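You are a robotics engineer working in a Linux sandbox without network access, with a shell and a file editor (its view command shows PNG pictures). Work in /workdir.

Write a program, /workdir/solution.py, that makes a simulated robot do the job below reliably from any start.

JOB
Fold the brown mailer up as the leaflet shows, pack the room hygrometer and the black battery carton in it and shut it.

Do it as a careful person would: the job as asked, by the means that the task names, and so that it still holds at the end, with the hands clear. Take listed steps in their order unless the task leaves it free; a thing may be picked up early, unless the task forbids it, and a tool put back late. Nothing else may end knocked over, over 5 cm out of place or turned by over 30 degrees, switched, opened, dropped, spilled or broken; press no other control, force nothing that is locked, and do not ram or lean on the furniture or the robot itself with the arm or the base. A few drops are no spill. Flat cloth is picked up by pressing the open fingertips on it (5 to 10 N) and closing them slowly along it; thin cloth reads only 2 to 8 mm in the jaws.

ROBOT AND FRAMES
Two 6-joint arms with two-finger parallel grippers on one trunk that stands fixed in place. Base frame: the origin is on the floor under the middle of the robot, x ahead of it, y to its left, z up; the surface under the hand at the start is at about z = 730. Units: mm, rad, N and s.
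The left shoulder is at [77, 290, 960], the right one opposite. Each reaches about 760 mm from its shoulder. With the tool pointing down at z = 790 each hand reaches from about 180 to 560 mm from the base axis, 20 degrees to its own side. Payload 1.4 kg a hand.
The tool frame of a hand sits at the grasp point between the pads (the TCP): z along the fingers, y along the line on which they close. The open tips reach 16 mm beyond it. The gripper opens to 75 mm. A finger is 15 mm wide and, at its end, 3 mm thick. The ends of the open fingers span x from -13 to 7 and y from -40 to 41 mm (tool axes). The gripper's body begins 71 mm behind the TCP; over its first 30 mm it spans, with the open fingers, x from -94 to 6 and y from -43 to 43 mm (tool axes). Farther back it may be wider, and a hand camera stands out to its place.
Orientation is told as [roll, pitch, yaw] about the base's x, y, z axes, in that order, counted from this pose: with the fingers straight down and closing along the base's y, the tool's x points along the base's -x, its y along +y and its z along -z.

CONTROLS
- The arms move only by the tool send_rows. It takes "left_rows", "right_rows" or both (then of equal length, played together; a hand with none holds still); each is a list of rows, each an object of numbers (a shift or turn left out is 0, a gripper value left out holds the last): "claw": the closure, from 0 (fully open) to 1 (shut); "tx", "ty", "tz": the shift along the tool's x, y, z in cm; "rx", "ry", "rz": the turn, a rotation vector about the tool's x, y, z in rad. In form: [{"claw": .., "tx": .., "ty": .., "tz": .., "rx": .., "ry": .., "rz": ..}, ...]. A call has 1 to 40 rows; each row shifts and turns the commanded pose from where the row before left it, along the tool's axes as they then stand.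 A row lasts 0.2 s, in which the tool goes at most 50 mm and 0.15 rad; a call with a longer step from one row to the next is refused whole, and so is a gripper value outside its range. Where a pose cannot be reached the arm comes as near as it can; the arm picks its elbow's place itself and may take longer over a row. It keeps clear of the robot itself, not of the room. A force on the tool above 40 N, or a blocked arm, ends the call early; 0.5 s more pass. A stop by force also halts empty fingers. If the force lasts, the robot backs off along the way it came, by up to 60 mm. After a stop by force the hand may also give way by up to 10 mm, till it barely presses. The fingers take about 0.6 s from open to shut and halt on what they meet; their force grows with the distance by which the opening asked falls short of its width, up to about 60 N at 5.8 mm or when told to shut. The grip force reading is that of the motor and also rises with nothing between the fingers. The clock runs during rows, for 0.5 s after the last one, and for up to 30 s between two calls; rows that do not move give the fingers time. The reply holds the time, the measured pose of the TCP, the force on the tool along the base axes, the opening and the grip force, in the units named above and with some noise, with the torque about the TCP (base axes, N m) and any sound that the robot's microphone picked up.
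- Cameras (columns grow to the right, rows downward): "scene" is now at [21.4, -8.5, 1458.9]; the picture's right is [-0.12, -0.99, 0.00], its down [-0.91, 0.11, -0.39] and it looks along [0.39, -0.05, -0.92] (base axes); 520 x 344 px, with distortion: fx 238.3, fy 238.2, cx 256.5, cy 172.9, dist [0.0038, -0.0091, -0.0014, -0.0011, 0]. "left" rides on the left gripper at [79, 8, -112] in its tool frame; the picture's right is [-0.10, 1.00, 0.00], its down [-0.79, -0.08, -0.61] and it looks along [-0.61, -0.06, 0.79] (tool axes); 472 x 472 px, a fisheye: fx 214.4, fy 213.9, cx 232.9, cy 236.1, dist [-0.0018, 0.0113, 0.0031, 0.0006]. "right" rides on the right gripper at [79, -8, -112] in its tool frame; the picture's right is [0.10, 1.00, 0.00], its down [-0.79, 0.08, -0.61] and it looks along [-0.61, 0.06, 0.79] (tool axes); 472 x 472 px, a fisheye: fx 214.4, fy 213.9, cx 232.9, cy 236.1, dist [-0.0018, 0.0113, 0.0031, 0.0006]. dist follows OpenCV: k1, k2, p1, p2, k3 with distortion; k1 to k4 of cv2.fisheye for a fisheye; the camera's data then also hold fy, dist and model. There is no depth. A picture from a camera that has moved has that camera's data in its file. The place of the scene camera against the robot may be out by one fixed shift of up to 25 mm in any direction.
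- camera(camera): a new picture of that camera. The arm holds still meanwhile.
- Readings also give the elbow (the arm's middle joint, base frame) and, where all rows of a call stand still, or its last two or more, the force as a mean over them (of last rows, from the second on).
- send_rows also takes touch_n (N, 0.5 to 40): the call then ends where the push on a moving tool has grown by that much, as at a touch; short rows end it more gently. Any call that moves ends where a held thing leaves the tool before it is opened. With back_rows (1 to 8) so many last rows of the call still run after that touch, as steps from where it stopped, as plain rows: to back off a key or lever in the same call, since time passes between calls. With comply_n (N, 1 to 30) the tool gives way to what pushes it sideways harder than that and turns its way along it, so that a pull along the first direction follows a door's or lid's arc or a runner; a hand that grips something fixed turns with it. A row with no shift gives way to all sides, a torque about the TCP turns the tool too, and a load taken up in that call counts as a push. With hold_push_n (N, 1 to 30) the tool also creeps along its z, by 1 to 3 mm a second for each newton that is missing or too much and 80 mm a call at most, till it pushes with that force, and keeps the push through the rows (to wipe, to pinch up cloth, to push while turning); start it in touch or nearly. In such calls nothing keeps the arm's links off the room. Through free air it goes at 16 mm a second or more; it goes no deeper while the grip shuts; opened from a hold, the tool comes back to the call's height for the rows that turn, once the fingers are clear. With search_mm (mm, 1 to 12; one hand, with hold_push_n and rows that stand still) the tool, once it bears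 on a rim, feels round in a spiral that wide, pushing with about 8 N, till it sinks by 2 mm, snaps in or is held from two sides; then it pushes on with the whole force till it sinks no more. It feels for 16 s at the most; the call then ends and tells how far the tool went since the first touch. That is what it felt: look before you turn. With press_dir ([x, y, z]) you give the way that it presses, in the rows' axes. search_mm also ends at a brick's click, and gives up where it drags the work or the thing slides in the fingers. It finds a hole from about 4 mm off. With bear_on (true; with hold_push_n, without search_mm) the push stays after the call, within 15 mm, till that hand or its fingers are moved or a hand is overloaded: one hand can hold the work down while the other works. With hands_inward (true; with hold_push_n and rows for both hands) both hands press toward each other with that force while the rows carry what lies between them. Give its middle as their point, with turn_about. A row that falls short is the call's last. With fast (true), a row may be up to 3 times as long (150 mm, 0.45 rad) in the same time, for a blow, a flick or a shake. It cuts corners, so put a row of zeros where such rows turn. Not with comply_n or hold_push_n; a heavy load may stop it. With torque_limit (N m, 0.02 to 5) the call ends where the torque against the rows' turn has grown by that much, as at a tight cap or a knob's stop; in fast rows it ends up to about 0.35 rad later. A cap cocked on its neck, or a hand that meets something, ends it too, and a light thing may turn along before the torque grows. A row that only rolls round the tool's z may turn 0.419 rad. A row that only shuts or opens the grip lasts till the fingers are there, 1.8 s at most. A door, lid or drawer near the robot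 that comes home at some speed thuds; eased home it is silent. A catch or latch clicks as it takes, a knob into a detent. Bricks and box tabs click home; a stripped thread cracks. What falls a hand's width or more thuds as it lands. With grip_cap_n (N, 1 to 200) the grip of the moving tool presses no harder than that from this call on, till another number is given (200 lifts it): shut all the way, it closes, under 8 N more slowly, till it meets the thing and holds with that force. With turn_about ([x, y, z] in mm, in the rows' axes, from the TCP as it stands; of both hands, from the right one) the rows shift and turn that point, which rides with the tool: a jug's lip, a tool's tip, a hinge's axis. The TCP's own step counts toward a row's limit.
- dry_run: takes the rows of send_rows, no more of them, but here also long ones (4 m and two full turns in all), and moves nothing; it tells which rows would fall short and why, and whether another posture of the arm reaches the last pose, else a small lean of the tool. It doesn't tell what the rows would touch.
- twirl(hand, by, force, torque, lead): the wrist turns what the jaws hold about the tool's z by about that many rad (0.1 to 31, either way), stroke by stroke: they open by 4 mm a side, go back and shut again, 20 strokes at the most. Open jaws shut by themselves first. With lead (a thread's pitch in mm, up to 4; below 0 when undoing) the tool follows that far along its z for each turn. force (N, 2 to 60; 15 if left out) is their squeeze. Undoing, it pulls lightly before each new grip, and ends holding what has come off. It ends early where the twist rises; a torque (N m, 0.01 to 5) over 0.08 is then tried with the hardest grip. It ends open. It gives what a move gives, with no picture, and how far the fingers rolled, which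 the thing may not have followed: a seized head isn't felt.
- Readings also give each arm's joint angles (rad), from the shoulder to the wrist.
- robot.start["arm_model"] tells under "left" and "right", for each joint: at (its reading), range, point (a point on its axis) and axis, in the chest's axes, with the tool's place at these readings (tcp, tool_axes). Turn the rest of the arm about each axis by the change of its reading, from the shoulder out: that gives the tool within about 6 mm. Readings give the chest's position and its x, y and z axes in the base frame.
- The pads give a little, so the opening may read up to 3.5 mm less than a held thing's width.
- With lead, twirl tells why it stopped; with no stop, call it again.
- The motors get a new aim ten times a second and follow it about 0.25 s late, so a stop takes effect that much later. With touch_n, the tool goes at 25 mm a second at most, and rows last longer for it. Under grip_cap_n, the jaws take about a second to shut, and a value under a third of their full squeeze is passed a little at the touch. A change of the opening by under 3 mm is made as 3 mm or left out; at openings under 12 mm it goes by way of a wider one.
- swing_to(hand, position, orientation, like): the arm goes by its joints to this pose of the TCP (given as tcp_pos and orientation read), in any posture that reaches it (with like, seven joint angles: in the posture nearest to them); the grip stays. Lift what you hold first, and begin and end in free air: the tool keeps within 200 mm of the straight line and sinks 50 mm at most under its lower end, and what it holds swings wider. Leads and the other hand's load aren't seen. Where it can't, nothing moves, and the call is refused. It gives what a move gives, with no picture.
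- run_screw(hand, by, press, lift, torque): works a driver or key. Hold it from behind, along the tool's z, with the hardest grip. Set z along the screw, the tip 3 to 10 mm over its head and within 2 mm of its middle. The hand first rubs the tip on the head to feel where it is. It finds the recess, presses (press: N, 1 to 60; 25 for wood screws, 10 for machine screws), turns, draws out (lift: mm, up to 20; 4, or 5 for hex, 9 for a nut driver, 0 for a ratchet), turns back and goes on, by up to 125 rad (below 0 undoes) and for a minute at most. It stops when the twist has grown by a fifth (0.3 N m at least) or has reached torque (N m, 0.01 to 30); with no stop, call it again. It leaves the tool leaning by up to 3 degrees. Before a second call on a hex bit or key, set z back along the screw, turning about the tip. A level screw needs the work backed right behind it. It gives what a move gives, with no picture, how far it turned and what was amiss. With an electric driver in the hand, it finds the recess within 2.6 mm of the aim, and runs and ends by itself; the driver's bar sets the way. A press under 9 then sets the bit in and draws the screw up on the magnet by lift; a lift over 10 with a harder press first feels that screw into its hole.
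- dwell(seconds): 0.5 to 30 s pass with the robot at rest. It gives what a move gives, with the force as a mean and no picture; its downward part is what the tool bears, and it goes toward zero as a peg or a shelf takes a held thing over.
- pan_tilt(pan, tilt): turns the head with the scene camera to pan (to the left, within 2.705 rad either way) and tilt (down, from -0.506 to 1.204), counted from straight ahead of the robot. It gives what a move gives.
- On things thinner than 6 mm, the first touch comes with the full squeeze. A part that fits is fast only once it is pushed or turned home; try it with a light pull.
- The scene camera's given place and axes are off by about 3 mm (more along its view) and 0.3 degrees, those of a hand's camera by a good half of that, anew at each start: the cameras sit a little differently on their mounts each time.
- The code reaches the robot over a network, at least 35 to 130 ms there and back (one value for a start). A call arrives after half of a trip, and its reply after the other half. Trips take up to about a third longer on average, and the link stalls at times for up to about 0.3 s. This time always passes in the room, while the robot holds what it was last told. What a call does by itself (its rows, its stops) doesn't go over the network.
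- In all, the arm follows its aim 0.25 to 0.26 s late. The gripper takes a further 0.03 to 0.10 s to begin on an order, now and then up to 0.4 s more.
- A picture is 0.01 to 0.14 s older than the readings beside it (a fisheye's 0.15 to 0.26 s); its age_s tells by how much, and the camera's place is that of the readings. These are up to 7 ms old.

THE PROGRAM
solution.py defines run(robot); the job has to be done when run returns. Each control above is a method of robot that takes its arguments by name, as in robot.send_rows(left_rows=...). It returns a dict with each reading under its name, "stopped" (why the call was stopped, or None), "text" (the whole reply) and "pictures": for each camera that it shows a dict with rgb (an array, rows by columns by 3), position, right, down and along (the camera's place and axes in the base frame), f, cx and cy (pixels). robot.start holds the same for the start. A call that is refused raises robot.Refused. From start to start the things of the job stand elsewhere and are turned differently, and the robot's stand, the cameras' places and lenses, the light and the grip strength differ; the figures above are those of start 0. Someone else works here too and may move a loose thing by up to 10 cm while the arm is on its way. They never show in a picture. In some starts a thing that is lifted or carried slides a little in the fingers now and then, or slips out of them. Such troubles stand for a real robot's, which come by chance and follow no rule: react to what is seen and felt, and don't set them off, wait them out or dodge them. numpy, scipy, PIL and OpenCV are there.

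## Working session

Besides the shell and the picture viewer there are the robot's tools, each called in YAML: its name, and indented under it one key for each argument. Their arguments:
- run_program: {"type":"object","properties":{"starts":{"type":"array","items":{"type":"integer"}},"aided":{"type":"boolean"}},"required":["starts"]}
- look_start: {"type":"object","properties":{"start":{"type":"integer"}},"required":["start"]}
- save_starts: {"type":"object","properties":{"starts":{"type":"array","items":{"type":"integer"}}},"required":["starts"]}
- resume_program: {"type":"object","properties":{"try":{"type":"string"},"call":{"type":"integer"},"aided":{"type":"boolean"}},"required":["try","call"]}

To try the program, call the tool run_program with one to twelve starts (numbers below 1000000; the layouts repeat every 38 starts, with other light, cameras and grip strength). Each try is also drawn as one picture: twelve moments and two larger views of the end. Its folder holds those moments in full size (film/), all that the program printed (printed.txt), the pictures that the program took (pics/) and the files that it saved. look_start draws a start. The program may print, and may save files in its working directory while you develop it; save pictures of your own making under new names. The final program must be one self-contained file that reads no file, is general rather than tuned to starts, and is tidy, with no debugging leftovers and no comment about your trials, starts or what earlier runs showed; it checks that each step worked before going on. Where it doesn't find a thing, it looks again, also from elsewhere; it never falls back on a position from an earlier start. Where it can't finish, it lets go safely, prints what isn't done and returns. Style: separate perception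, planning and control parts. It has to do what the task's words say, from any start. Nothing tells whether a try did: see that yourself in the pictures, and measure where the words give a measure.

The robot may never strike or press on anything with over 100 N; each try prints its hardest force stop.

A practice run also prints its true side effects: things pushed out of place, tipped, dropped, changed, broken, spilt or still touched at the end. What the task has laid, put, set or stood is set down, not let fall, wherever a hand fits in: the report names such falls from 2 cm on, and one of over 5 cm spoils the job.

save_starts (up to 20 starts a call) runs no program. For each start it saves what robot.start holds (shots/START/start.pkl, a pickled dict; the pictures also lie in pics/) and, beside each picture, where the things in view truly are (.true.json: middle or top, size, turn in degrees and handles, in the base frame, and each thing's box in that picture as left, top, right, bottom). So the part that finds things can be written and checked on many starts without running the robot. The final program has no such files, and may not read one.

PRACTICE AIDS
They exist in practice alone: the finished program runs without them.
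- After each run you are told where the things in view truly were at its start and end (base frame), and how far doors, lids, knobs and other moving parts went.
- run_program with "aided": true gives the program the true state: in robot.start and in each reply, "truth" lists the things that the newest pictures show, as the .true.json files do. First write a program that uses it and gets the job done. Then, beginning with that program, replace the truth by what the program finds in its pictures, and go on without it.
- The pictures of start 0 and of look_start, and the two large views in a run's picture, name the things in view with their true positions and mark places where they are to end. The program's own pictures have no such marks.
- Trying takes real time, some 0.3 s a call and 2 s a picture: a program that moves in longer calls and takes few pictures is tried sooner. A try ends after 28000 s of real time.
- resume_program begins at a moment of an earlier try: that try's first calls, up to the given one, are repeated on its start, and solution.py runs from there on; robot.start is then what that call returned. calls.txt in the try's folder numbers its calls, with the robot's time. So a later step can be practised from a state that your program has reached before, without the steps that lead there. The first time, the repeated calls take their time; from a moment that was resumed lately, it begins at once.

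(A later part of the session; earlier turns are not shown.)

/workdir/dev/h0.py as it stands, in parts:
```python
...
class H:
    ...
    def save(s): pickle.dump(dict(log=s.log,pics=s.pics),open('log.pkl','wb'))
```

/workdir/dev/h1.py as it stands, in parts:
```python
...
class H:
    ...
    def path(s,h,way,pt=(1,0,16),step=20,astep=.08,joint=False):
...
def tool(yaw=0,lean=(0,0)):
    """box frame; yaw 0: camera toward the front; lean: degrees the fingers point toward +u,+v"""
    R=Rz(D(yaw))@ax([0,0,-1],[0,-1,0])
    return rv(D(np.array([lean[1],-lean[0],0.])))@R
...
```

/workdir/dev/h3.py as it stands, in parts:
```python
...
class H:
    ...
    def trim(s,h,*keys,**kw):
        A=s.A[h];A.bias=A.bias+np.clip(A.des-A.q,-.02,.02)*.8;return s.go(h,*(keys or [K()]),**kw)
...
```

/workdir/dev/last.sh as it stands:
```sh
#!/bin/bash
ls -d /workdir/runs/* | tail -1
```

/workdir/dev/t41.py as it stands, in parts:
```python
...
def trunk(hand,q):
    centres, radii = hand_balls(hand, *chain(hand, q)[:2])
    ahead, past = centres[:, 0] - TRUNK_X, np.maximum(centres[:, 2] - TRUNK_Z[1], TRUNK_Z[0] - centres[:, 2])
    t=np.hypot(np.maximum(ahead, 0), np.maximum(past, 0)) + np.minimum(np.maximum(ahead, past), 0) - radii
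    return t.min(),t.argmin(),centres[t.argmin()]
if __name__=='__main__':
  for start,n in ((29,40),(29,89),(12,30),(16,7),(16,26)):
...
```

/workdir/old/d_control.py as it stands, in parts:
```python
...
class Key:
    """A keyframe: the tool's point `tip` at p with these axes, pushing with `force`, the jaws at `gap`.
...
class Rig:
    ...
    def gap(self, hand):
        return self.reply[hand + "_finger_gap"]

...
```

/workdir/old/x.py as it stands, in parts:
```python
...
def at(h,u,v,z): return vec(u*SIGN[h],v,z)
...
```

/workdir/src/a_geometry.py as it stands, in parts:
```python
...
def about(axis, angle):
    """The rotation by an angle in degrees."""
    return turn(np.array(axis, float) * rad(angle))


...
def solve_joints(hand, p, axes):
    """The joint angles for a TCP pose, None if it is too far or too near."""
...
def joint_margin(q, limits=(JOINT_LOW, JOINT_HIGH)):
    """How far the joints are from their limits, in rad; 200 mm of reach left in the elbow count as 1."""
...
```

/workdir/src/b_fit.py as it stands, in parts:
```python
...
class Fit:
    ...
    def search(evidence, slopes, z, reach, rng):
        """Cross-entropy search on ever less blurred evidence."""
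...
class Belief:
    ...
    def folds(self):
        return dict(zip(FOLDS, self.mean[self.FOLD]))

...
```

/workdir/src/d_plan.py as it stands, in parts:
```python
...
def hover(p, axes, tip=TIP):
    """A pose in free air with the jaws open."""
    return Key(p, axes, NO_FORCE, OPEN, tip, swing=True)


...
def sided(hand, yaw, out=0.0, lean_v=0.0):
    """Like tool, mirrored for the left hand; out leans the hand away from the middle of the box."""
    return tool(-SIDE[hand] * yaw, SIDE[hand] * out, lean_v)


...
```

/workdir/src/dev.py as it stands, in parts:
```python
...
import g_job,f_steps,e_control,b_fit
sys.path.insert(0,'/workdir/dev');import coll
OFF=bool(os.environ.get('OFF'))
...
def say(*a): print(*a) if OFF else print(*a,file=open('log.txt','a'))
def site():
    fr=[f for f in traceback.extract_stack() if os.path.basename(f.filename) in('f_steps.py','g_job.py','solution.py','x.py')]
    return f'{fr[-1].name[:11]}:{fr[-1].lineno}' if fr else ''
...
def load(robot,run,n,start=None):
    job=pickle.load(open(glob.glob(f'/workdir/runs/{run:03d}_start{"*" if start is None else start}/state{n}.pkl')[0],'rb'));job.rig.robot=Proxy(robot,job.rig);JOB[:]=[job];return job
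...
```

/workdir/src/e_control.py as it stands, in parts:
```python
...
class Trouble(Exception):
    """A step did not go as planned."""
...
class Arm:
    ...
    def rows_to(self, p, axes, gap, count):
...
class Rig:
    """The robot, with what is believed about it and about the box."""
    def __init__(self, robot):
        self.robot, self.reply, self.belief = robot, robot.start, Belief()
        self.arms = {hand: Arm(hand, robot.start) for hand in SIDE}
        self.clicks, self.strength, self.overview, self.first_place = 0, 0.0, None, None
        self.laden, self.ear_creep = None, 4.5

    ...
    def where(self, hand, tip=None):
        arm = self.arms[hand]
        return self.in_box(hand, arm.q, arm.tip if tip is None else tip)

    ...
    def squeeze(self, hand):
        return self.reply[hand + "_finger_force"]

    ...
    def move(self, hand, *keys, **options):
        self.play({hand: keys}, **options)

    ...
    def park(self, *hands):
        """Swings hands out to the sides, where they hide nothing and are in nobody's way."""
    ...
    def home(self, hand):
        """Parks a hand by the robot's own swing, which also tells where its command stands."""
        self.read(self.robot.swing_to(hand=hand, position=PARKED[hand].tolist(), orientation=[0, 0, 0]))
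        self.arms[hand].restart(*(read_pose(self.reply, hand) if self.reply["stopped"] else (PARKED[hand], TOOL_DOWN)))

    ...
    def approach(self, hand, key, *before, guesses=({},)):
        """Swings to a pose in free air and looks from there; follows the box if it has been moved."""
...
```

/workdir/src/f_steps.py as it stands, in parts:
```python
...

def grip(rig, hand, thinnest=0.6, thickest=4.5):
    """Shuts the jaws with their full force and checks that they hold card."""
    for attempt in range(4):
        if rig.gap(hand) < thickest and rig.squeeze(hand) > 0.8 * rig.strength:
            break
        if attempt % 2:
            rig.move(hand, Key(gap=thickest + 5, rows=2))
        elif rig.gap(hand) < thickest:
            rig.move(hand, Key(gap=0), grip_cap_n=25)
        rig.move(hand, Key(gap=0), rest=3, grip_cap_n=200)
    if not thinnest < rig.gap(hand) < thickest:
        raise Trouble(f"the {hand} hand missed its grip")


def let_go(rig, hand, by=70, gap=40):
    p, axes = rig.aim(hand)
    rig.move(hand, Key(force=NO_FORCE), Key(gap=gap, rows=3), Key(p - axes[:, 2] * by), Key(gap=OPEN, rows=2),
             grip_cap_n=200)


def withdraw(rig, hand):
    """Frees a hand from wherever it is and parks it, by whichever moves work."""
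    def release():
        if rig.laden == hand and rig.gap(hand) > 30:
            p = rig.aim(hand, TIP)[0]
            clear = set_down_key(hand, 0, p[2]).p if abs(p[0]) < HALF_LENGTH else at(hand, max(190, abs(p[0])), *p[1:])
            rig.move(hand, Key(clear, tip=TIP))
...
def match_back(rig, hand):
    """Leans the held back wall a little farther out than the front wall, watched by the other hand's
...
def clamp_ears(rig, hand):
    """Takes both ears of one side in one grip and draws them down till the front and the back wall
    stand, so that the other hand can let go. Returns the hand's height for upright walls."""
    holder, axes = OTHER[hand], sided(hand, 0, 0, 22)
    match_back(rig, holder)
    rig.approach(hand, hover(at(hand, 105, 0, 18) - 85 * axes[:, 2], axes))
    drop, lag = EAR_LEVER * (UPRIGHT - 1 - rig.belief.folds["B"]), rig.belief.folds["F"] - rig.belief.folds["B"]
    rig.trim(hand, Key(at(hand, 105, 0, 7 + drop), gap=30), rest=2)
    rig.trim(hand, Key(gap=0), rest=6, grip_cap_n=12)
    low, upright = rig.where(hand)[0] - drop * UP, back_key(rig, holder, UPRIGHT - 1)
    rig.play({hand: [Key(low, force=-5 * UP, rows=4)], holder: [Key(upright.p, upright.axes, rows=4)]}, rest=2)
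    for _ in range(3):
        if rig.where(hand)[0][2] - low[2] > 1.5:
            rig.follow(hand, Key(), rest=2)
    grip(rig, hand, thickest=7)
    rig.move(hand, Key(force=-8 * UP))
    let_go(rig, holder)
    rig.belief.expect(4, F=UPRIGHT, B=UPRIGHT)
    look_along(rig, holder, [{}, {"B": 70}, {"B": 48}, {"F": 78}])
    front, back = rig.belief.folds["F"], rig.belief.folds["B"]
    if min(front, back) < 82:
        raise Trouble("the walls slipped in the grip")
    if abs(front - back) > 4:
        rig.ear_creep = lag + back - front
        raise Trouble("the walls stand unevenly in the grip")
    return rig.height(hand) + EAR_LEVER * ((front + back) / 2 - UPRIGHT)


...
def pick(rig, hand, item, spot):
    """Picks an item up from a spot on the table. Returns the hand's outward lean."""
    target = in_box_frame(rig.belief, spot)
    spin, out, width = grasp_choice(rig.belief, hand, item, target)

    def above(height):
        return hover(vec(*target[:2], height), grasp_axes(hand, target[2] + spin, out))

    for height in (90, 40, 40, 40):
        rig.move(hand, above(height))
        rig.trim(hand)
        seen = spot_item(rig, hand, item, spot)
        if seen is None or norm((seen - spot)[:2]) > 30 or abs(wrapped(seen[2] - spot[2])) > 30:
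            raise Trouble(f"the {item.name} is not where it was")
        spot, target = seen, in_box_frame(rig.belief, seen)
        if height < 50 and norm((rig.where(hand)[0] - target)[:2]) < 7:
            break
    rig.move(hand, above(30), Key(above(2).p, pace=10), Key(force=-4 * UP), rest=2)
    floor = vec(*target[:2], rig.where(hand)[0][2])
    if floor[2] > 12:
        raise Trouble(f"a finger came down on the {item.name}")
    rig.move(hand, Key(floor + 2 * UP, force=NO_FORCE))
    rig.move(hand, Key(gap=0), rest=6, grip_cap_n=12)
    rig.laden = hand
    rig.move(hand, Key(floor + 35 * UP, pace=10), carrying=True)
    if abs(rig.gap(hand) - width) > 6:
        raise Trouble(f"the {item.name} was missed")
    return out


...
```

View /workdir/view/a.jpg

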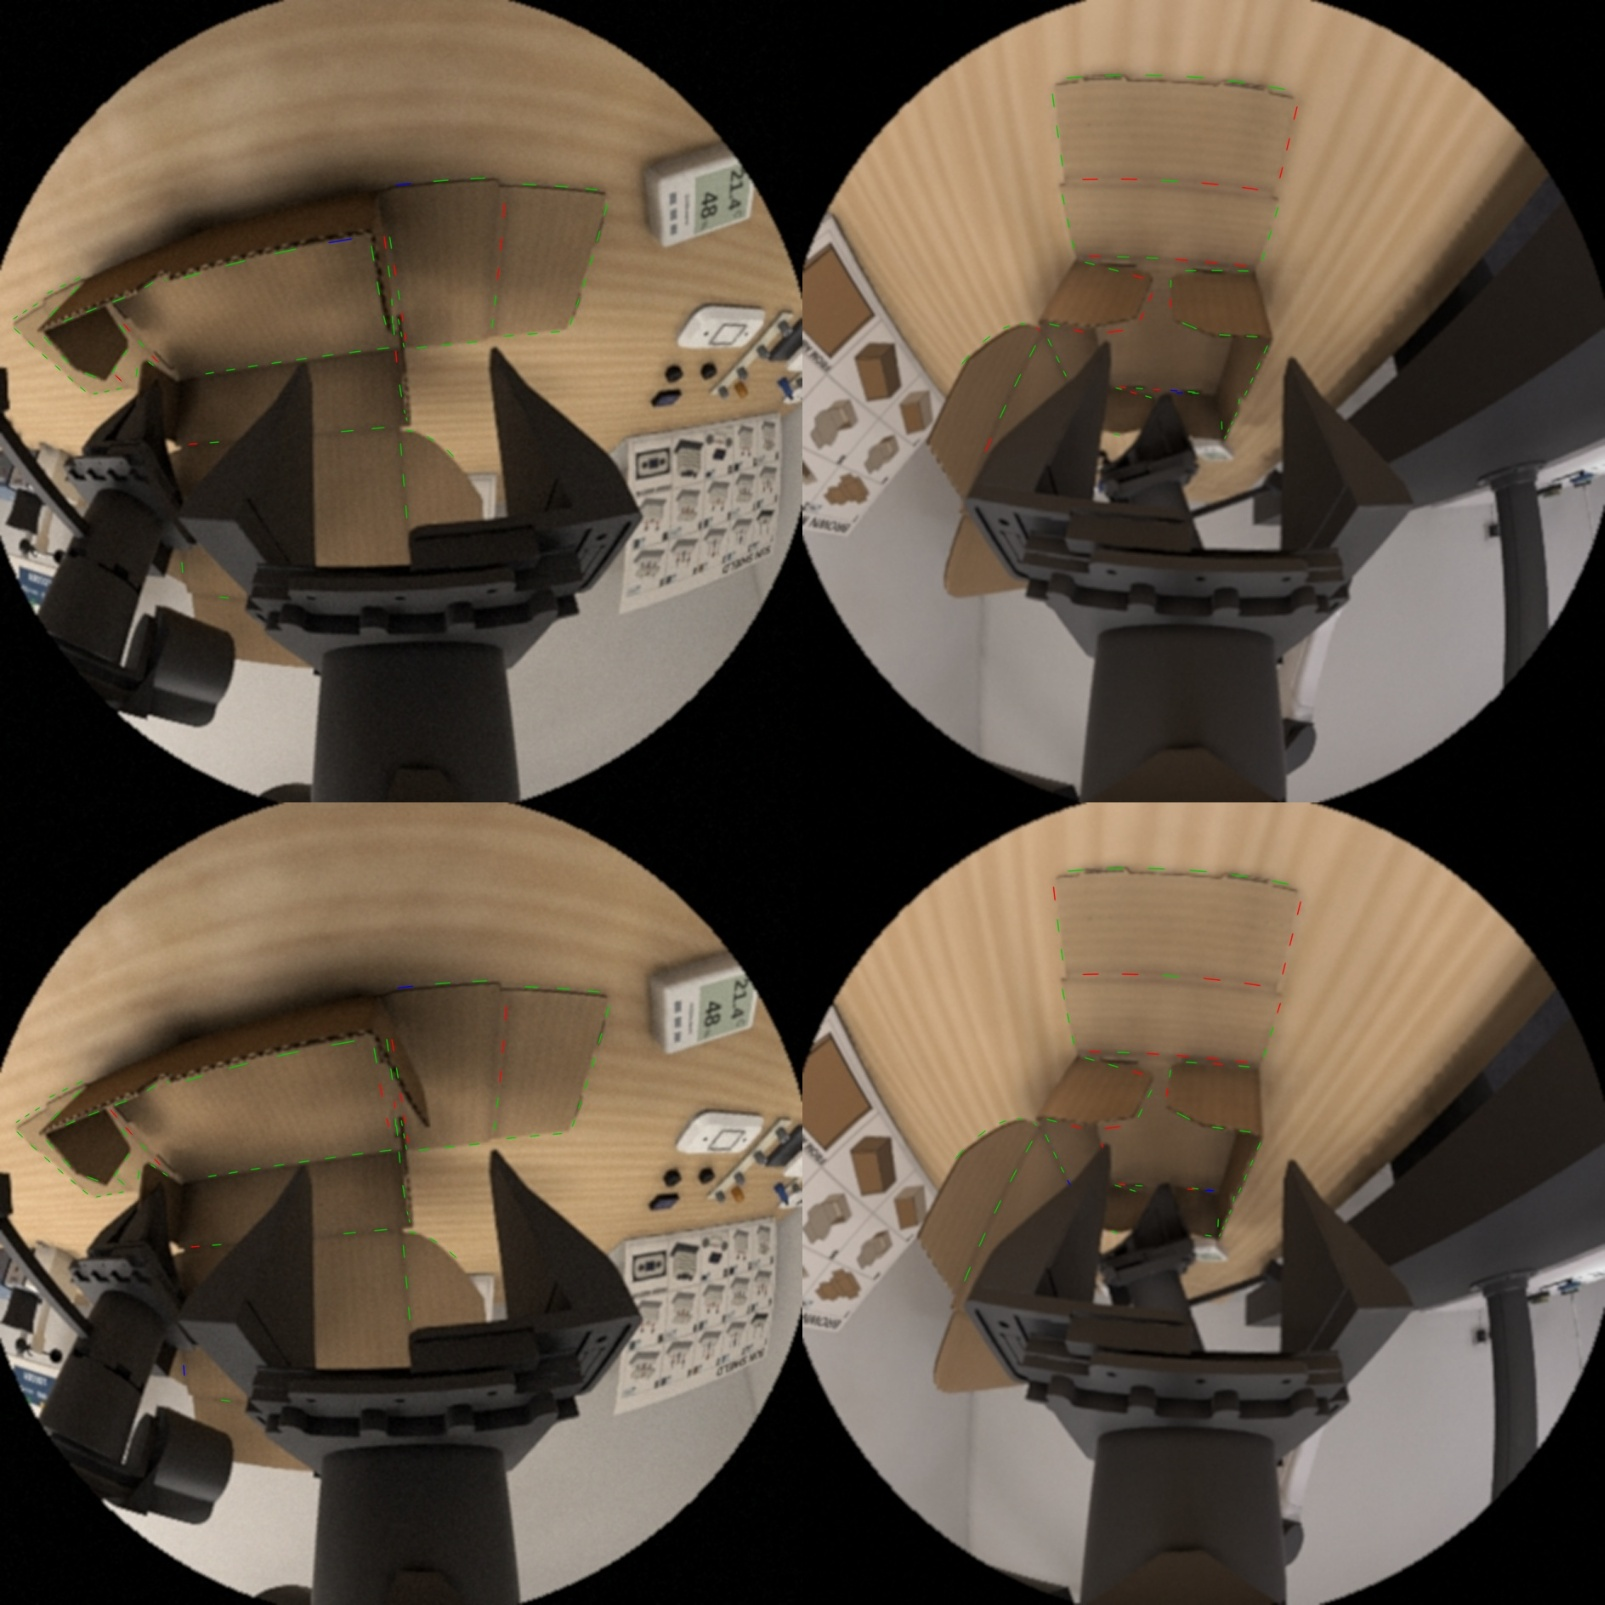

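```bash
cd /workdir; cat > solution.py <<'E'
import sys; sys.path.insert(0,'/workdir/src')
from dev import *
@guard
def run(robot):
    job=load(robot,96,202,12);rig=job.rig;hand='left'
    holder, axes = OTHER[hand], sided(hand, 0, 0, 22)
    match_back(rig, holder)
    rig.approach(hand, hover(at(hand, 105, 0, 18) - 85 * axes[:, 2], axes))
    drop = EAR_LEVER * (UPRIGHT - 1 - rig.belief.folds["B"])
    rig.trim(hand, Key(at(hand, 105, 0, 7 + drop), gap=30), rest=2)
    def t(tag,gap,rest=3,**k):
        rig.move(hand,Key(gap=gap),rest=rest,**k);say('   ',tag,gap,k,rig.gap(hand),rig.squeeze(hand))
    for g in (3,2.5,2,1.5,1):
        t('close',g,5);t('hold',g);t('full',0,grip_cap_n=200);t('open',20)
    for c in (5,7,7,9):
        t('cap',0,8,grip_cap_n=c);t('hold',0);t('40',0,grip_cap_n=40);t('full',0,grip_cap_n=200);t('back',0,grip_cap_n=c);t('open',20,grip_cap_n=200)
E
```

```text
(no output)
```

resume_program:
  try: "096_start12"
  call: 202
  aided: true

```text
start 12: the program ran to its end; ended at 537 s after 54 calls; force stops 0; side effects: pk box right back ear is still touched; picture: runs/097_start12/film.png
truly, at the start (base frame, mm): brown mailer middle [281.0, -85.0, 731.0], turned -64.0 degrees; room hygrometer middle [260.0, 321.0, 740.0], turned 28.0 degrees; brown mailer inside top [284.0, -84.0, 733.0], turned -64.0 degrees; black battery carton middle [302.0, -367.0, 738.0], turned 179.0 degrees; brown mailer right wall top middle [359.0, -242.0, 731.0], turned to 0.0 degrees (shut 90.0, open 0.0); brown mailer left back ear middle [307.0, 79.0, 731.0], turned to 0.0 degrees (shut 90.0, open 0.0); brown mailer right outer wall middle [343.0, -211.0, 731.0], turned to 0.0 degrees (shut 90.0, open 0.0); brown mailer right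 inner wall middle [374.0, -273.0, 731.0], turned to 0.0 degrees (shut 90.0, open 0.0); brown mailer left lid wing middle [403.0, 110.0, 731.0], turned to 0.0 degrees (shut 90.0, open 0.0); brown mailer right front ear middle [254.0, -249.0, 731.0], turned to -0.0 degrees (shut 90.0, open 0.0); brown mailer right back ear middle [427.0, -163.0, 731.0], turned to 0.0 degrees (shut 90.0, open 0.0); brown mailer left outer wall middle [218.0, 40.0, 731.0], turned to 0.0 degrees (shut 90.0, open 0.0); brown mailer back wall middle [369.0, -42.0, 731.0], turned to -0.0 degrees (shut 90.0, open 0.0); brown mailer left wall top middle [203.0, 71.0, 731.0], turned to 0.0 degrees (shut 90.0, open 0.0); brown mailer lid middle [455.0, 1.0, 731.0], turned to 0.0 degrees (shut 90.0, open 0.0); brown mailer left inner wall middle [188.0, 102.0, 731.0], turned to 0.0 degrees (shut 90.0, open 0.0)
truly, at the end (base frame, mm): brown mailer middle [348.0, 17.0, 732.0], turned -87.0 degrees; room hygrometer middle [260.0, 321.0, 740.0], turned 28.0 degrees; brown mailer inside top [352.0, 17.0, 733.0], turned -87.0 degrees; black battery carton middle [302.0, -367.0, 738.0], turned 179.0 degrees; brown mailer right back ear middle [399.0, -82.0, 769.0], turned to 97.5 degrees (shut 90.0, open 0.0); brown mailer left front ear middle [301.0, 119.0, 767.0], turned to 91.6 degrees (shut 90.0, open 0.0); brown mailer left back ear middle [390.0, 125.0, 769.0], turned to 87.8 degrees (shut 90.0, open 0.0); brown mailer left outer wall middle [342.0, 157.0, 732.0], turned to 0.0 degrees (shut 90.0, open 0.0); brown mailer right outer wall middle [354.0, -123.0, 732.0], turned to 0.3 degrees (shut 90.0, open 0.0); brown mailer right front ear middle [310.0, -89.0, 767.0], turned to 91.4 degrees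 (shut 90.0, open 0.0); brown mailer left wall top middle [340.0, 192.0, 732.0], turned to 0.9 degrees (shut 90.0, open 0.0); brown mailer right wall top middle [356.0, -158.0, 732.0], turned to 0.0 degrees (shut 90.0, open 0.0); brown mailer back wall middle [424.0, 20.0, 762.0], turned to 73.4 degrees (shut 90.0, open 0.0); brown mailer right lid wing middle [457.0, -99.0, 856.0], turned to 1.3 degrees (shut 90.0, open 0.0); brown mailer left inner wall middle [339.0, 226.0, 732.0], turned to -0.0 degrees (shut 90.0, open 0.0); brown mailer front wall middle [276.0, 14.0, 762.0], turned to 79.1 degrees (shut 90.0, open 0.0)
truly, parts that move: brown mailer right wall top turns from 90 (shut) to 0 (open) degrees: 0 at the start, 0 to 0.1 on the way, 0 at the end; brown mailer left back ear turns from 90 (shut) to 0 (open) degrees: 0 at the start, 0 to 167.9 on the way, 87.8 at the end; brown mailer right outer wall turns from 90 (shut) to 0 (open) degrees: 0 at the start, 0 to 8.7 on the way, 0.3 at the end; brown mailer right inner wall turns from 90 (shut) to 0 (open) degrees: 0 at the start, 0 to 0 on the way, 0 at the end; brown mailer left lid wing turns from 90 (shut) to 0 (open) degrees: 0 at the start, 0 to 1.3 on the way, 1.2 at the end; brown mailer right front ear turns from 90 (shut) to 0 (open) degrees: -0 at the start, -7.6 to 170.8 on the way, 91.4 at the end; brown mailer right back ear turns from 90 (shut) to 0 (open) degrees: 0 at the start, 0 to 169.5 on the way, 97.5 at the end; brown mailer left outer wall turns from 90 (shut) to 0 (open) degrees: 0 at the start, 0 to 2.2 on the way, 0 at the end
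```

```bash
cd /workdir; grep '^    \|EXC' $(sh dev/last.sh)/log.txt | cut -c1-200
```

```text
    close 3 {} 4.0 0.5
    hold 3 {} 4.0 0.2
    full 0 {'grip_cap_n': 200} 2.0 60.3
    open 20 {} 20.0 0.1
    close 2.5 {} 2.8 4.9
    hold 2.5 {} 2.8 5.4
    full 0 {'grip_cap_n': 200} 2.0 60.2
    open 20 {} 20.0 0.1
    close 2 {} 2.8 6.9
    hold 2 {} 2.8 7.1
    full 0 {'grip_cap_n': 200} 2.8 6.6
    open 20 {} 19.6 0.0
    close 1.5 {} 2.0 60.5
    hold 1.5 {} 2.0 60.0
    full 0 {'grip_cap_n': 200} 2.0 59.9
    open 20 {} 20.0 0.0
    close 1 {} 2.0 60.3
    hold 1 {} 2.0 59.6
    full 0 {'grip_cap_n': 200} 2.0 60.7
    open 20 {} 20.0 0.0
    cap 0 {'grip_cap_n': 5} 2.4 9.9
    hold 0 {} 2.4 10.2
    40 0 {'grip_cap_n': 40} 2.0 32.7
    full 0 {'grip_cap_n': 200} 2.0 60.7
    back 0 {'grip_cap_n': 5} 2.4 9.6
    open 20 {'grip_cap_n': 200} 19.6 0.1
    cap 0 {'grip_cap_n': 7} 2.4 10.1
    hold 0 {} 2.4 10.2
    40 0 {'grip_cap_n': 40} 2.0 33.4
    full 0 {'grip_cap_n': 200} 2.0 60.5
    back 0 {'grip_cap_n': 7} 2.4 9.5
    open 20 {'grip_cap_n': 200} 19.6 0.1
    cap 0 {'grip_cap_n': 7} 2.4 9.7
    hold 0 {} 2.4 9.8
    40 0 {'grip_cap_n': 40} 2.0 32.8
    full 0 {'grip_cap_n': 200} 2.0 60.3
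    back 0 {'grip_cap_n': 7} 2.4 9.9
    open 20 {'grip_cap_n': 200} 20.4 0.0
    cap 0 {'grip_cap_n': 9} 2.4 12.4
    hold 0 {} 2.4 13.1
    40 0 {'grip_cap_n': 40} 2.0 33.7
    full 0 {'grip_cap_n': 200} 2.0 59.8
    back 0 {'grip_cap_n': 9} 2.4 13.0
    open 20 {'grip_cap_n': 200} 20.4 0.0
```

```bash
cd /workdir; python3 - <<'E'
import sys; sys.path.insert(0,'/workdir/dev'); from ed import sub, cut
cut('f_steps.py','def grip(rig','def let_go','''def grip(rig, hand, thinnest=0.6, thickest=4.5):
    """Shuts the jaws with their full force and checks that they hold card. The gripper ignores small
    changes, so it goes by way of other forces, and at last by way of opening."""
    for caps in ((40,), (7, 40), (), (7, 40)):
        if rig.gap(hand) < thinnest or rig.gap(hand) < thickest and rig.squeeze(hand) > 0.8 * rig.strength:
            break
        if not caps:
            rig.move(hand, Key(gap=thickest + 5, rows=2))
        for cap in caps if rig.gap(hand) < thickest else ():
            rig.move(hand, Key(gap=0), rest=2, grip_cap_n=cap)
        rig.move(hand, Key(gap=0), rest=3, grip_cap_n=200)
    if not thinnest < rig.gap(hand) < thickest:
        raise Trouble(f"the {hand} hand missed its grip")


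def grip_lightly(rig, hand):
    """Shuts the jaws so gently that card can slide in them."""
    for _ in range(4):
        rig.move(hand, Key(gap=0), rest=8, grip_cap_n=6)
        if rig.squeeze(hand) < 16:
            return
        rig.move(hand, Key(gap=14, rows=2))
    raise Trouble(f"the {hand} hand grips too hard")


''')
sub('f_steps.py','''    rig.trim(hand, Key(gap=0), rest=6, grip_cap_n=12)
''','''    rig.trim(hand)
    grip_lightly(rig, hand)
''')
E
cat > solution.py <<'E'
import sys; sys.path.insert(0,'/workdir/src')
from dev import *
@guard
def run(robot):
    job=load(robot,96,202,12);rig=job.rig;hand='left'
    say(clamp_ears(rig,hand))
E
```

```text
(no output)
```

resume_program:
  try: "096_start12"
  call: 202
  aided: true

```text
start 12: the program ran to its end; ended at 473 s after 18 calls; force stops 0; side effects: pk box left front ear is still touched; pk box left back ear is still touched; picture: runs/098_start12/film.png
truly, at the start (base frame, mm): brown mailer middle [281.0, -85.0, 731.0], turned -64.0 degrees; room hygrometer middle [260.0, 321.0, 740.0], turned 28.0 degrees; brown mailer inside top [284.0, -84.0, 733.0], turned -64.0 degrees; black battery carton middle [302.0, -367.0, 738.0], turned 179.0 degrees; brown mailer right wall top middle [359.0, -242.0, 731.0], turned to 0.0 degrees (shut 90.0, open 0.0); brown mailer left back ear middle [307.0, 79.0, 731.0], turned to 0.0 degrees (shut 90.0, open 0.0); brown mailer right outer wall middle [343.0, -211.0, 731.0], turned to 0.0 degrees (shut 90.0, open 0.0); brown mailer right inner wall middle [374.0, -273.0, 731.0], turned to 0.0 degrees (shut 90.0, open 0.0); brown mailer left lid wing middle [403.0, 110.0, 731.0], turned to 0.0 degrees (shut 90.0, open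 0.0); brown mailer right front ear middle [254.0, -249.0, 731.0], turned to -0.0 degrees (shut 90.0, open 0.0); brown mailer right back ear middle [427.0, -163.0, 731.0], turned to 0.0 degrees (shut 90.0, open 0.0); brown mailer left outer wall middle [218.0, 40.0, 731.0], turned to 0.0 degrees (shut 90.0, open 0.0); brown mailer back wall middle [369.0, -42.0, 731.0], turned to -0.0 degrees (shut 90.0, open 0.0); brown mailer left wall top middle [203.0, 71.0, 731.0], turned to 0.0 degrees (shut 90.0, open 0.0); brown mailer lid middle [455.0, 1.0, 731.0], turned to 0.0 degrees (shut 90.0, open 0.0); brown mailer left inner wall middle [188.0, 102.0, 731.0], turned to 0.0 degrees (shut 90.0, open 0.0)
truly, at the end (base frame, mm): brown mailer middle [347.0, 16.0, 731.0], turned -88.0 degrees; room hygrometer middle [260.0, 321.0, 740.0], turned 28.0 degrees; brown mailer inside top [351.0, 16.0, 733.0], turned -88.0 degrees; black battery carton middle [302.0, -367.0, 738.0], turned 179.0 degrees; brown mailer left front ear middle [307.0, 119.0, 762.0], turned to 91.1 degrees (shut 90.0, open 0.0); brown mailer left outer wall middle [342.0, 156.0, 732.0], turned to 0.0 degrees (shut 90.0, open 0.0); brown mailer left back ear middle [382.0, 122.0, 764.0], turned to 91.3 degrees (shut 90.0, open 0.0); brown mailer left wall top middle [341.0, 191.0, 732.0], turned to 0.9 degrees (shut 90.0, open 0.0); brown mailer left inner wall middle [340.0, 225.0, 732.0], turned to -0.0 degrees (shut 90.0, open 0.0); brown mailer right lid wing middle [427.0, -102.0, 861.0], turned to 1.3 degrees (shut 90.0, open 0.0); brown mailer front wall middle [280.0, 14.0, 763.0], turned to 89.5 degrees (shut 90.0, open 0.0); brown mailer right front ear middle [313.0, -89.0, 762.0],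 turned to 91.4 degrees (shut 90.0, open 0.0); brown mailer back wall middle [416.0, 18.0, 763.0], turned to 85.6 degrees (shut 90.0, open 0.0); brown mailer right wall top middle [352.0, -159.0, 732.0], turned to 0.0 degrees (shut 90.0, open 0.0); brown mailer right back ear middle [389.0, -88.0, 764.0], turned to 88.7 degrees (shut 90.0, open 0.0); brown mailer right outer wall middle [351.0, -124.0, 732.0], turned to 0.3 degrees (shut 90.0, open 0.0)
truly, parts that move: brown mailer right wall top turns from 90 (shut) to 0 (open) degrees: 0 at the start, 0 to 0 on the way, 0 at the end; brown mailer left back ear turns from 90 (shut) to 0 (open) degrees: 0 at the start, 0 to 91.3 on the way, 91.3 at the end; brown mailer right outer wall turns from 90 (shut) to 0 (open) degrees: 0 at the start, 0 to 0.6 on the way, 0.3 at the end; brown mailer right inner wall turns from 90 (shut) to 0 (open) degrees: 0 at the start, 0 to 0 on the way, 0 at the end; brown mailer left lid wing turns from 90 (shut) to 0 (open) degrees: 0 at the start, 0 to 1.2 on the way, 1.2 at the end; brown mailer right front ear turns from 90 (shut) to 0 (open) degrees: -0 at the start, -0 to 91.4 on the way, 91.4 at the end; brown mailer right back ear turns from 90 (shut) to 0 (open) degrees: 0 at the start, 0 to 98 on the way, 88.7 at the end; brown mailer left outer wall turns from 90 (shut) to 0 (open) degrees: 0 at the start, 0 to 0 on the way, 0 at the end
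```

```bash
cd /workdir; cut -c1-200 $(sh dev/last.sh)/log.txt 
```

```text
203 look_along:306 l -161,-19,119 e-1,1,-1 F-1,-3,1 g75 box5,1,1,y2   
204 LOOK l q0.61 c3 n83 tip -167,-13,119 box-1,4,1,y1  rt~3(0) ri~1(0) lt~2(1) li~0(-0)
205 match_back:317 r 96,40,37 e-4,6,1 F1,-3,7 g2/60 box-1,7,1,y4 B=75 rbe=98  
206 LOOK l q0.62 c8 n85 tip -168,-10,120 box-1,6,1,y3  B~76(75) rbe~94(98) rt~3(0) ri~1(0) lt~2(1) li~-0(-0)
207 match_back:317 r 96,38,38 e-4,6,1 F1,-3,9 g2/60 box-1,6,2,y3   
208 LOOK l q0.61 c4 n86 tip -167,-9,119 box-1,6,2,y2  B~74(74) rbe~94(98) rt~3(0) ri~2(0) lt~2(1) li~-1(-0)
209 clamp_ears:326 l -106,-34,96 e-1,-1,0 F-1,0,2 g75 box-1,6,2,y2 B=73  
210 LOOK l q0.64 c10 n100 tip -107,-33,96 box-2,5,2,y2  rt~3(0) ri~1(0) lt~2(1) li~-0(-0)
211 clamp_ears:328 l -104,0,21 e1,0,1 F-2,-2,1 g30 box-2,5,2,y2   
212 clamp_ears:329 l -103,2,22 e2,2,1 F-1,-2,2 g30 box-2,5,2,y2   
213 grip_lightl:26 l -104,2,22 e1,2,1 F-1,-2,3 g2/9 box-2,5,1,y2 lbe=91  
214 clamp_ears:332 l -105,-1,5 e-1,-3,-3 F0,1,5 g3/5 r 97,25,31 e-3,3,4 F-1,0,9 g2/60 box-1,5,1,y1 B=86 F=89  
215 grip:17 l -105,-1,4 e-1,-2,-4 F-1,-2,8 g2/32 box-1,5,1,y1   
216 grip:18 l -105,-1,4 e-1,-3,-4 F0,-2,8 g2/60 box-1,5,1,y1   
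217 clamp_ears:337 l -105,-1,4 e-1,-3,-4 F0,0,10 g2/60 box-1,5,1,y1   
218 let_go:35 r 95,-16,87 e1,2,1 F-2,2,0 g75 box-1,5,1,y1 rbe=89  
219 look_along:306 r 160,-22,119 e1,-2,-2 F0,-3,-1 g75 box-1,5,1,y1   
220 LOOK r q0.53 c1 n78 s26,-3,-6,24 tip 161,-24,119 box-1,4,1,y1  rbe~95(89) rt~4(0) ri~-1(0) lt~2(1) li~-1(-0)
EXC Trouble('the walls stand unevenly in the grip') ['run:6', 'clamp_ears:346']
```

```bash
cd /workdir; sed -i 's/self.laden, self.ear_creep = None, 4.5/self.laden, self.ear_creep = None, 3.0/' src/e_control.py; cat > solution.py <<'E'
import sys; sys.path.insert(0,'/workdir/src');sys.path.insert(0,'/workdir/dev')
from dev import *
from t41 import trunk
def run(robot):
    rig=Rig(robot);rig.park(*SIDE);rig.home('left');rig.home('right')
    rng=np.random.default_rng(1);out=[];box=about(UP,-90);t0=time.time()
    arm=rig.arms['left'];home=arm.command
    while len(out)<700:
        axes=box@tool(rng.uniform(-150,70),rng.uniform(-15,45),rng.choice([rng.uniform(-12,12),rng.uniform(-12,50)]))
        y,z=rng.uniform(-60,330),rng.choice([rng.uniform(735,790),rng.uniform(735,860)])
        qs=[solve_joints('left',vec(x,y,z),axes) for x in range(400,100,-4)]
        ok=[joint_margin(q)>0.03 for q in qs]
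        c=[trunk('left',q)[0] if o else np.nan for q,o in zip(qs,ok)]
        k=next((i for i,v in enumerate(c) if v<5),None)
        if k is None or k<20 or not all(ok[k-20:k+1]): continue
        n=20
        while n<36 and k-20+n<len(ok) and ok[k-20+n]: n+=1
        x0=400-4*(k-20)
        arm.command=home
        rows=arm.rows_to(vec(x0+40,y,z+40),axes,75,2)+arm.rows_to(vec(x0,y,z),axes,75,1)+arm.rows_to(vec(x0-4*(n-1),y,z),axes,75,n-1)
        try: text=robot.dry_run(left_rows=rows)['text']
        except robot.Refused as e: text='REFUSED '+str(e)
        out.append(dict(axes=axes,x0=x0,y=y,z=z,n=n,text=text))
        if len(out)%50==0: pickle.dump(out,open('probe2.pkl','wb'))
        if len(out)<6: print(text[:700])
E
```

```text
(no output)
```

run_program:
  starts: [24]
  aided: true

```text
start 24: the program ran to its end; ended at 43 s after 703 calls; force stops 0; side effects: none; picture: runs/099_start24/film.png
truly, at the start (base frame, mm): brown mailer middle [359.0, 28.0, 731.0], turned -87.0 degrees; room hygrometer middle [452.0, 359.0, 740.0], turned 58.0 degrees; brown mailer inside top [363.0, 28.0, 733.0], turned -87.0 degrees; black battery carton middle [382.0, -278.0, 738.0], turned 76.0 degrees; brown mailer left wall top middle [348.0, 202.0, 731.0], turned to 0.0 degrees (shut 90.0, open 0.0); brown mailer left outer wall middle [351.0, 167.0, 731.0], turned to 0.0 degrees (shut 90.0, open 0.0); brown mailer left inner wall middle [346.0, 236.0, 731.0], turned to 0.0 degrees (shut 90.0, open 0.0); brown mailer left front ear middle [254.0, 156.0, 731.0], turned to -0.0 degrees (shut 90.0, open 0.0); brown mailer left back ear middle [447.0, 168.0, 731.0], turned to 0.0 degrees (shut 90.0, open 0.0); brown mailer right front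 ear middle [270.0, -113.0, 731.0], turned to -0.0 degrees (shut 90.0, open 0.0); brown mailer right wall top middle [369.0, -147.0, 731.0], turned to 0.0 degrees (shut 90.0, open 0.0); brown mailer right outer wall middle [367.0, -112.0, 731.0], turned to 0.0 degrees (shut 90.0, open 0.0); brown mailer right inner wall middle [371.0, -181.0, 731.0], turned to 0.0 degrees (shut 90.0, open 0.0); brown mailer right back ear middle [463.0, -101.0, 731.0], turned to 0.0 degrees (shut 90.0, open 0.0); brown mailer front wall middle [261.0, 22.0, 731.0], turned to 0.0 degrees (shut 90.0, open 0.0); brown mailer back wall middle [457.0, 34.0, 731.0], turned to -0.0 degrees (shut 90.0, open 0.0)
truly, at the end (base frame, mm): brown mailer middle [359.0, 28.0, 731.0], turned -87.0 degrees; room hygrometer middle [452.0, 359.0, 740.0], turned 58.0 degrees; brown mailer inside top [363.0, 28.0, 733.0], turned -87.0 degrees; black battery carton middle [382.0, -278.0, 738.0], turned 76.0 degrees; blue plug middle [474.0, -450.0, 736.0], turned 0.0 degrees; shield roof middle [495.0, 498.0, 738.0], turned -90.0 degrees; spacer middle [484.0, 600.0, 743.0], turned -90.0 degrees; red plug middle [513.0, -478.0, 736.0], turned 0.0 degrees; brown mailer left inner wall middle [346.0, 236.0, 731.0], turned to 0.0 degrees (shut 90.0, open 0.0); spacer middle [528.0, 600.0, 743.0], turned -90.0 degrees; yellow plug middle [552.0, -450.0, 736.0], turned 0.0 degrees; brown mailer left wall top middle [348.0, 202.0, 731.0], turned to 0.0 degrees (shut 90.0, open 0.0); thumb nut middle [568.0, 470.0, 737.0], turned -90.0 degrees; thumb nut middle [568.0, 530.0, 737.0], turned -90.0 degrees; brown mailer right inner wall middle [371.0, -181.0, 731.0], turned to 0.0 degrees (shut 90.0, open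 0.0); right peg strip middle [550.0, 600.0, 736.0], turned -90.0 degrees
truly, parts that move: brown mailer left wall top turns from 90 (shut) to 0 (open) degrees: 0 at the start, 0 to 0 on the way, 0 at the end; brown mailer left outer wall turns from 90 (shut) to 0 (open) degrees: 0 at the start, 0 to 0 on the way, 0 at the end; brown mailer left inner wall turns from 90 (shut) to 0 (open) degrees: 0 at the start, 0 to 0 on the way, 0 at the end; brown mailer left front ear turns from 90 (shut) to 0 (open) degrees: -0 at the start, -0 to -0 on the way, -0 at the end; brown mailer left back ear turns from 90 (shut) to 0 (open) degrees: 0 at the start, 0 to 0 on the way, 0 at the end; brown mailer right front ear turns from 90 (shut) to 0 (open) degrees: -0 at the start, -0 to -0 on the way, -0 at the end; brown mailer right wall top turns from 90 (shut) to 0 (open) degrees: 0 at the start, 0 to 0 on the way, 0 at the end; brown mailer right outer wall turns from 90 (shut) to 0 (open) degrees: 0 at the start, 0 to 0 on the way, 0 at the end
left hand would fall short: row 24, 25, 26, 27, 28, 29, 30, 31, 32, 33, 34, 35, 36, 37, 38 (row 24: the arm would meet the robot's body; short by 7.0 mm and 0.0 rad; no clear posture reaches the last pose from here)
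left hand would fall short: row 25, 26, 27, 28, 29, 30, 31, 32, 33, 34, 35, 36, 37, 38 (row 25: the arm would meet the robot's body; short by 5.0 mm and 0.0 rad; no clear posture reaches the last pose from here; it does with the tool turned by [-0.157, 0.489, 0.07] rad about the base axes)
left hand would fall short: row 7, 8, 9, 10, 11, 12, 13, 14, 15, 16, 17, 18, 19, 20, 21, 22, 23, 24, 25, 26, 27, 28, 29, 30, 31, 32 (row 7: the arm would meet the robot's body; short by 4.0 mm and 0.0 rad; no clear posture reaches the last pose from here)
left hand would fall short: row 20, 21, 22, 23, 24, 25, 26, 27, 28, 29, 30, 31, 32, 33, 34, 35, 36, 37, 38 (row 20: the arm would meet the robot's body; short by 7.0 mm and 0.0 rad; no clear posture reaches the last pose from here)
left hand would fall short: row 25, 26, 27, 28, 29, 30, 31, 32, 33, 34, 35, 36, 37, 38 (row 25: the arm would meet the robot's body; short by 5.0 mm and 0.0 rad; no clear posture reaches the last pose from here; it does with the tool turned by [-0.279, 0.367, -0.244] rad about the base axes)
```

```bash
cd /workdir; cat $(sh dev/last.sh)/printed.txt | cut -c1-700; cp $(sh dev/last.sh)/probe2.pkl dev/
```

```text
left hand would fall short: row 24, 25, 26, 27, 28, 29, 30, 31, 32, 33, 34, 35, 36, 37, 38 (row 24: the arm would meet the robot's body; short by 7.0 mm and 0.0 rad; no clear posture reaches the last pose from here)
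left hand would fall short: row 25, 26, 27, 28, 29, 30, 31, 32, 33, 34, 35, 36, 37, 38 (row 25: the arm would meet the robot's body; short by 5.0 mm and 0.0 rad; no clear posture reaches the last pose from here; it does with the tool turned by [-0.157, 0.489, 0.07] rad about the base axes)
left hand would fall short: row 7, 8, 9, 10, 11, 12, 13, 14, 15, 16, 17, 18, 19, 20, 21, 22, 23, 24, 25, 26, 27, 28, 29, 30, 31, 32 (row 7: the arm would meet the robot's body; short by 4.0 mm and 0.0 rad; no clear posture reaches the last pose from here)
left hand would fall short: row 20, 21, 22, 23, 24, 25, 26, 27, 28, 29, 30, 31, 32, 33, 34, 35, 36, 37, 38 (row 20: the arm would meet the robot's body; short by 7.0 mm and 0.0 rad; no clear posture reaches the last pose from here)
left hand would fall short: row 25, 26, 27, 28, 29, 30, 31, 32, 33, 34, 35, 36, 37, 38 (row 25: the arm would meet the robot's body; short by 5.0 mm and 0.0 rad; no clear posture reaches the last pose from here; it does with the tool turned by [-0.279, 0.367, -0.244] rad about the base axes)
```

```bash
cd /workdir; cat > dev/t42.py <<'E'
import sys;sys.path.insert(0,'/workdir/src');sys.path.insert(0,'/workdir/dev')
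from dev import *
from t41 import trunk
O=pickle.load(open('dev/probe2.pkl','rb'));C=[];FREE=[]
for o in O:
    m=re.search(r'\(row (\d+): ([^;]*); short by ([\d.]+) mm and ([\d.]+)',o['text'])
    if m and 'body' in m[2] and int(m[1])>3:
        x=o['x0']-4*(int(m[1])-3)+float(m[3]);C.append((vec(x,o['y'],o['z']),o['axes'],float(m[3]),float(m[4])))
        FREE.append((vec(x+6,o['y'],o['z']),o['axes']))
    elif not m: FREE.append((vec(o['x0']-4*(o['n']-1),o['y'],o['z']),o['axes']))
if __name__=='__main__':
  print(len(O),len(C),len(FREE))
  import collections;print(collections.Counter(re.sub(r'[\d.]+','',(re.search(r'\(row (\d+): ([^;]*);',o['text']) or [0,'','none'])[2]) for o in O))
  print('early',sum(1 for o in O if re.search(r'\(row [123]:',o['text'])))
  T=[trunk('left',solve_joints('left',p,a)) for p,a,_,_ in C];d=np.array([t[0] for t in T]);b=np.array([t[1] for t in T]);c=np.array([t[2] for t in T])
  print(np.percentile(d,[1,10,25,50,75,90,99]))
  for k in np.unique(b): print(k,HAND_BALLS[k],(b==k).sum(),np.percentile(d[b==k],[10,50,90,100]))
  im=np.full((700,1400,3),255,np.uint8)
  for di,ci in zip(d,c):
    col=(0,0,255) if di>12 else (0,160,255) if di>5 else (0,160,0) if di>-5 else (255,0,0)
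    cv2.circle(im,(int(ci[1]*1.5+200),int(700-(ci[2]-730)*2.5)),3,col,-1);cv2.circle(im,(int(900+(ci[0]-100)*2.5),int(700-(ci[2]-730)*2.5)),3,col,-1)
  cv2.imwrite('view/a.png',im)
E
python3 dev/t42.py
```

```text
700 665 689
Counter({"the arm would meet the robot's body": 674, 'none': 24, 'joint  at its end ( is at the shoulder)': 2})
early 11
[-11.8  -2.1   2.2  12.5  20.   25.7  46.5]
0 [21. 10. 22.  9.] 48 [ 3.2 17.1 46.4 69.2]
1 [-97.  14. -23.  11.] 11 [ 5.2 29.  39.6 42.1]
2 [-102.  -47.  -80.   12.] 100 [ 5.1 14.2 26.7 36.7]
4 [-55. -57. -89.   8.] 19 [11.2 20.5 24.2 29.7]
5 [ -4. -57. -74.  11.] 129 [15.8 20.3 32.1 50. ]
6 [ 13.  50. -52.   7.] 68 [11.5 16.2 22.6 43.8]
7 [ 109.   37. -104.    2.] 106 [-5.9  3.5 19.3 40.2]
8 [ 107.    3. -132.   15.] 167 [-3.4  1.7  9.5 48.5]
9 [ -58.  -50. -170.   12.] 11 [-13.5  -7.7  -0.5   1.5]
10 [ -60.   63. -163.   18.] 2 [-14.1 -11.1  -8.   -7.3]
13 [ -44.    0. -201.   36.] 4 [3.8 5.7 7.4 7.6]
```

View /workdir/view/a.png

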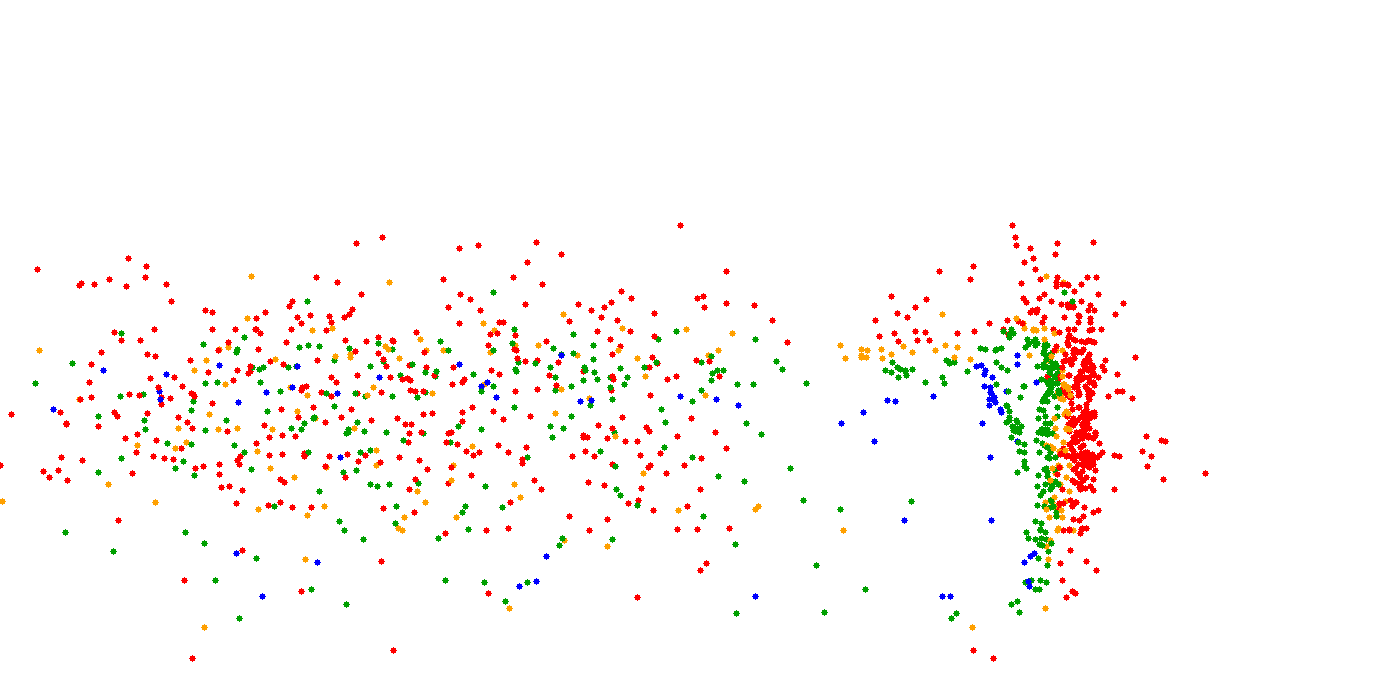

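```bash
cd /workdir; cat > dev/t43.py <<'E'
from t42 import *
P=np.array([c[0] for c in C]);A=np.array([c[1] for c in C]);PF=np.array([c[0] for c in FREE]);AF=np.array([c[1] for c in FREE])
S0=np.array([[0,s*38,10,15] for s in(-1,1)]+[[-5,s*45,-25,18] for s in(-1,1)]+[[-45,s*45,-35,18] for s in(-1,1)]+[[x,s*50,-72,22] for x in(-85,-45,-5) for s in(-1,1)]+[[x,s*35,-98,18] for x in(-85,-5) for s in(-1,1)]+[[95,s*18,z,18] for z in(-105,-130) for s in(-1,1)]+[[45,0,-125,25],[-44,0,-135,40],[-44,0,-175,40]],float)
def dist(x,P,A,soft=1.5):
    S=x[:-3].reshape(-1,4);c=P[:,None]+np.einsum('nij,kj->nki',A,S[:,:3]);x0,z1,z0=x[-3:]
    a=c[...,0]-x0;b=np.maximum(c[...,2]-z1,z0-c[...,2])
    d=np.hypot(np.maximum(a,0),np.maximum(b,0))+np.minimum(np.maximum(a,b),0)-S[:,3];m=d.min(1,keepdims=True)
    return (m[:,0]-soft*np.log(np.exp(-(d-m)/soft).sum(1))) if soft else (m[:,0],d.argmin(1))
x0=np.r_[S0.ravel(),150,855,785]
def res(x):
    d=dist(x,P,A);return np.r_[d*np.where(d>0,1.5,1),np.minimum(dist(x,PF,AF),0)*.5,(x-x0)*.15]
x=least_squares(res,x0,loss='soft_l1',f_scale=4,max_nfev=60).x
d,b=dist(x,P,A,0);print(x[-3:],np.percentile(d,[1,10,25,50,75,90,97,99,100]))
S=x[:-3].reshape(-1,4)
for k in range(len(S)): print(np.round(S[k]),(b==k).sum(),np.percentile(d[b==k],[10,50,90,100]) if (b==k).any() else '')
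for i in np.argsort(-d)[:14]: print(round(d[i]),b[i],P[i],A[i][:,2]*100,A[i][:,0]*100,C[i][2:],np.round(solve_joints('left',P[i],A[i])*100))
np.save('dev/coll2.npy',x)
E
cd dev; sed -i "s#open('dev/probe2.pkl'#open('/workdir/dev/probe2.pkl'#" t42.py; cd ..; PYTHONPATH=dev python3 dev/t43.py
```

```text
Traceback (most recent call last):
  File "/workdir/dev/t43.py", line 1, in <module>
    from t42 import *
  File "/workdir/dev/t42.py", line 2, in <module>
    from dev import *
  File "/workdir/src/dev.py", line 3, in <module>
    from g_job import *
  File "/workdir/src/g_job.py", line 1, in <module>
    from f_steps import *
  File "/workdir/src/f_steps.py", line 1, in <module>
    from e_control import *
  File "/workdir/src/e_control.py", line 1, in <module>
    from d_plan import *
  File "/workdir/src/d_plan.py", line 1, in <module>
    from c_find import *
  File "/workdir/src/c_find.py", line 1, in <module>
    from b_fit import *
  File "/workdir/src/b_fit.py", line 1, in <module>
    from a_geometry import *
  File "/workdir/src/a_geometry.py", line 9, in <module>
    import cv2
ModuleNotFoundError: No module named 'cv2'
```

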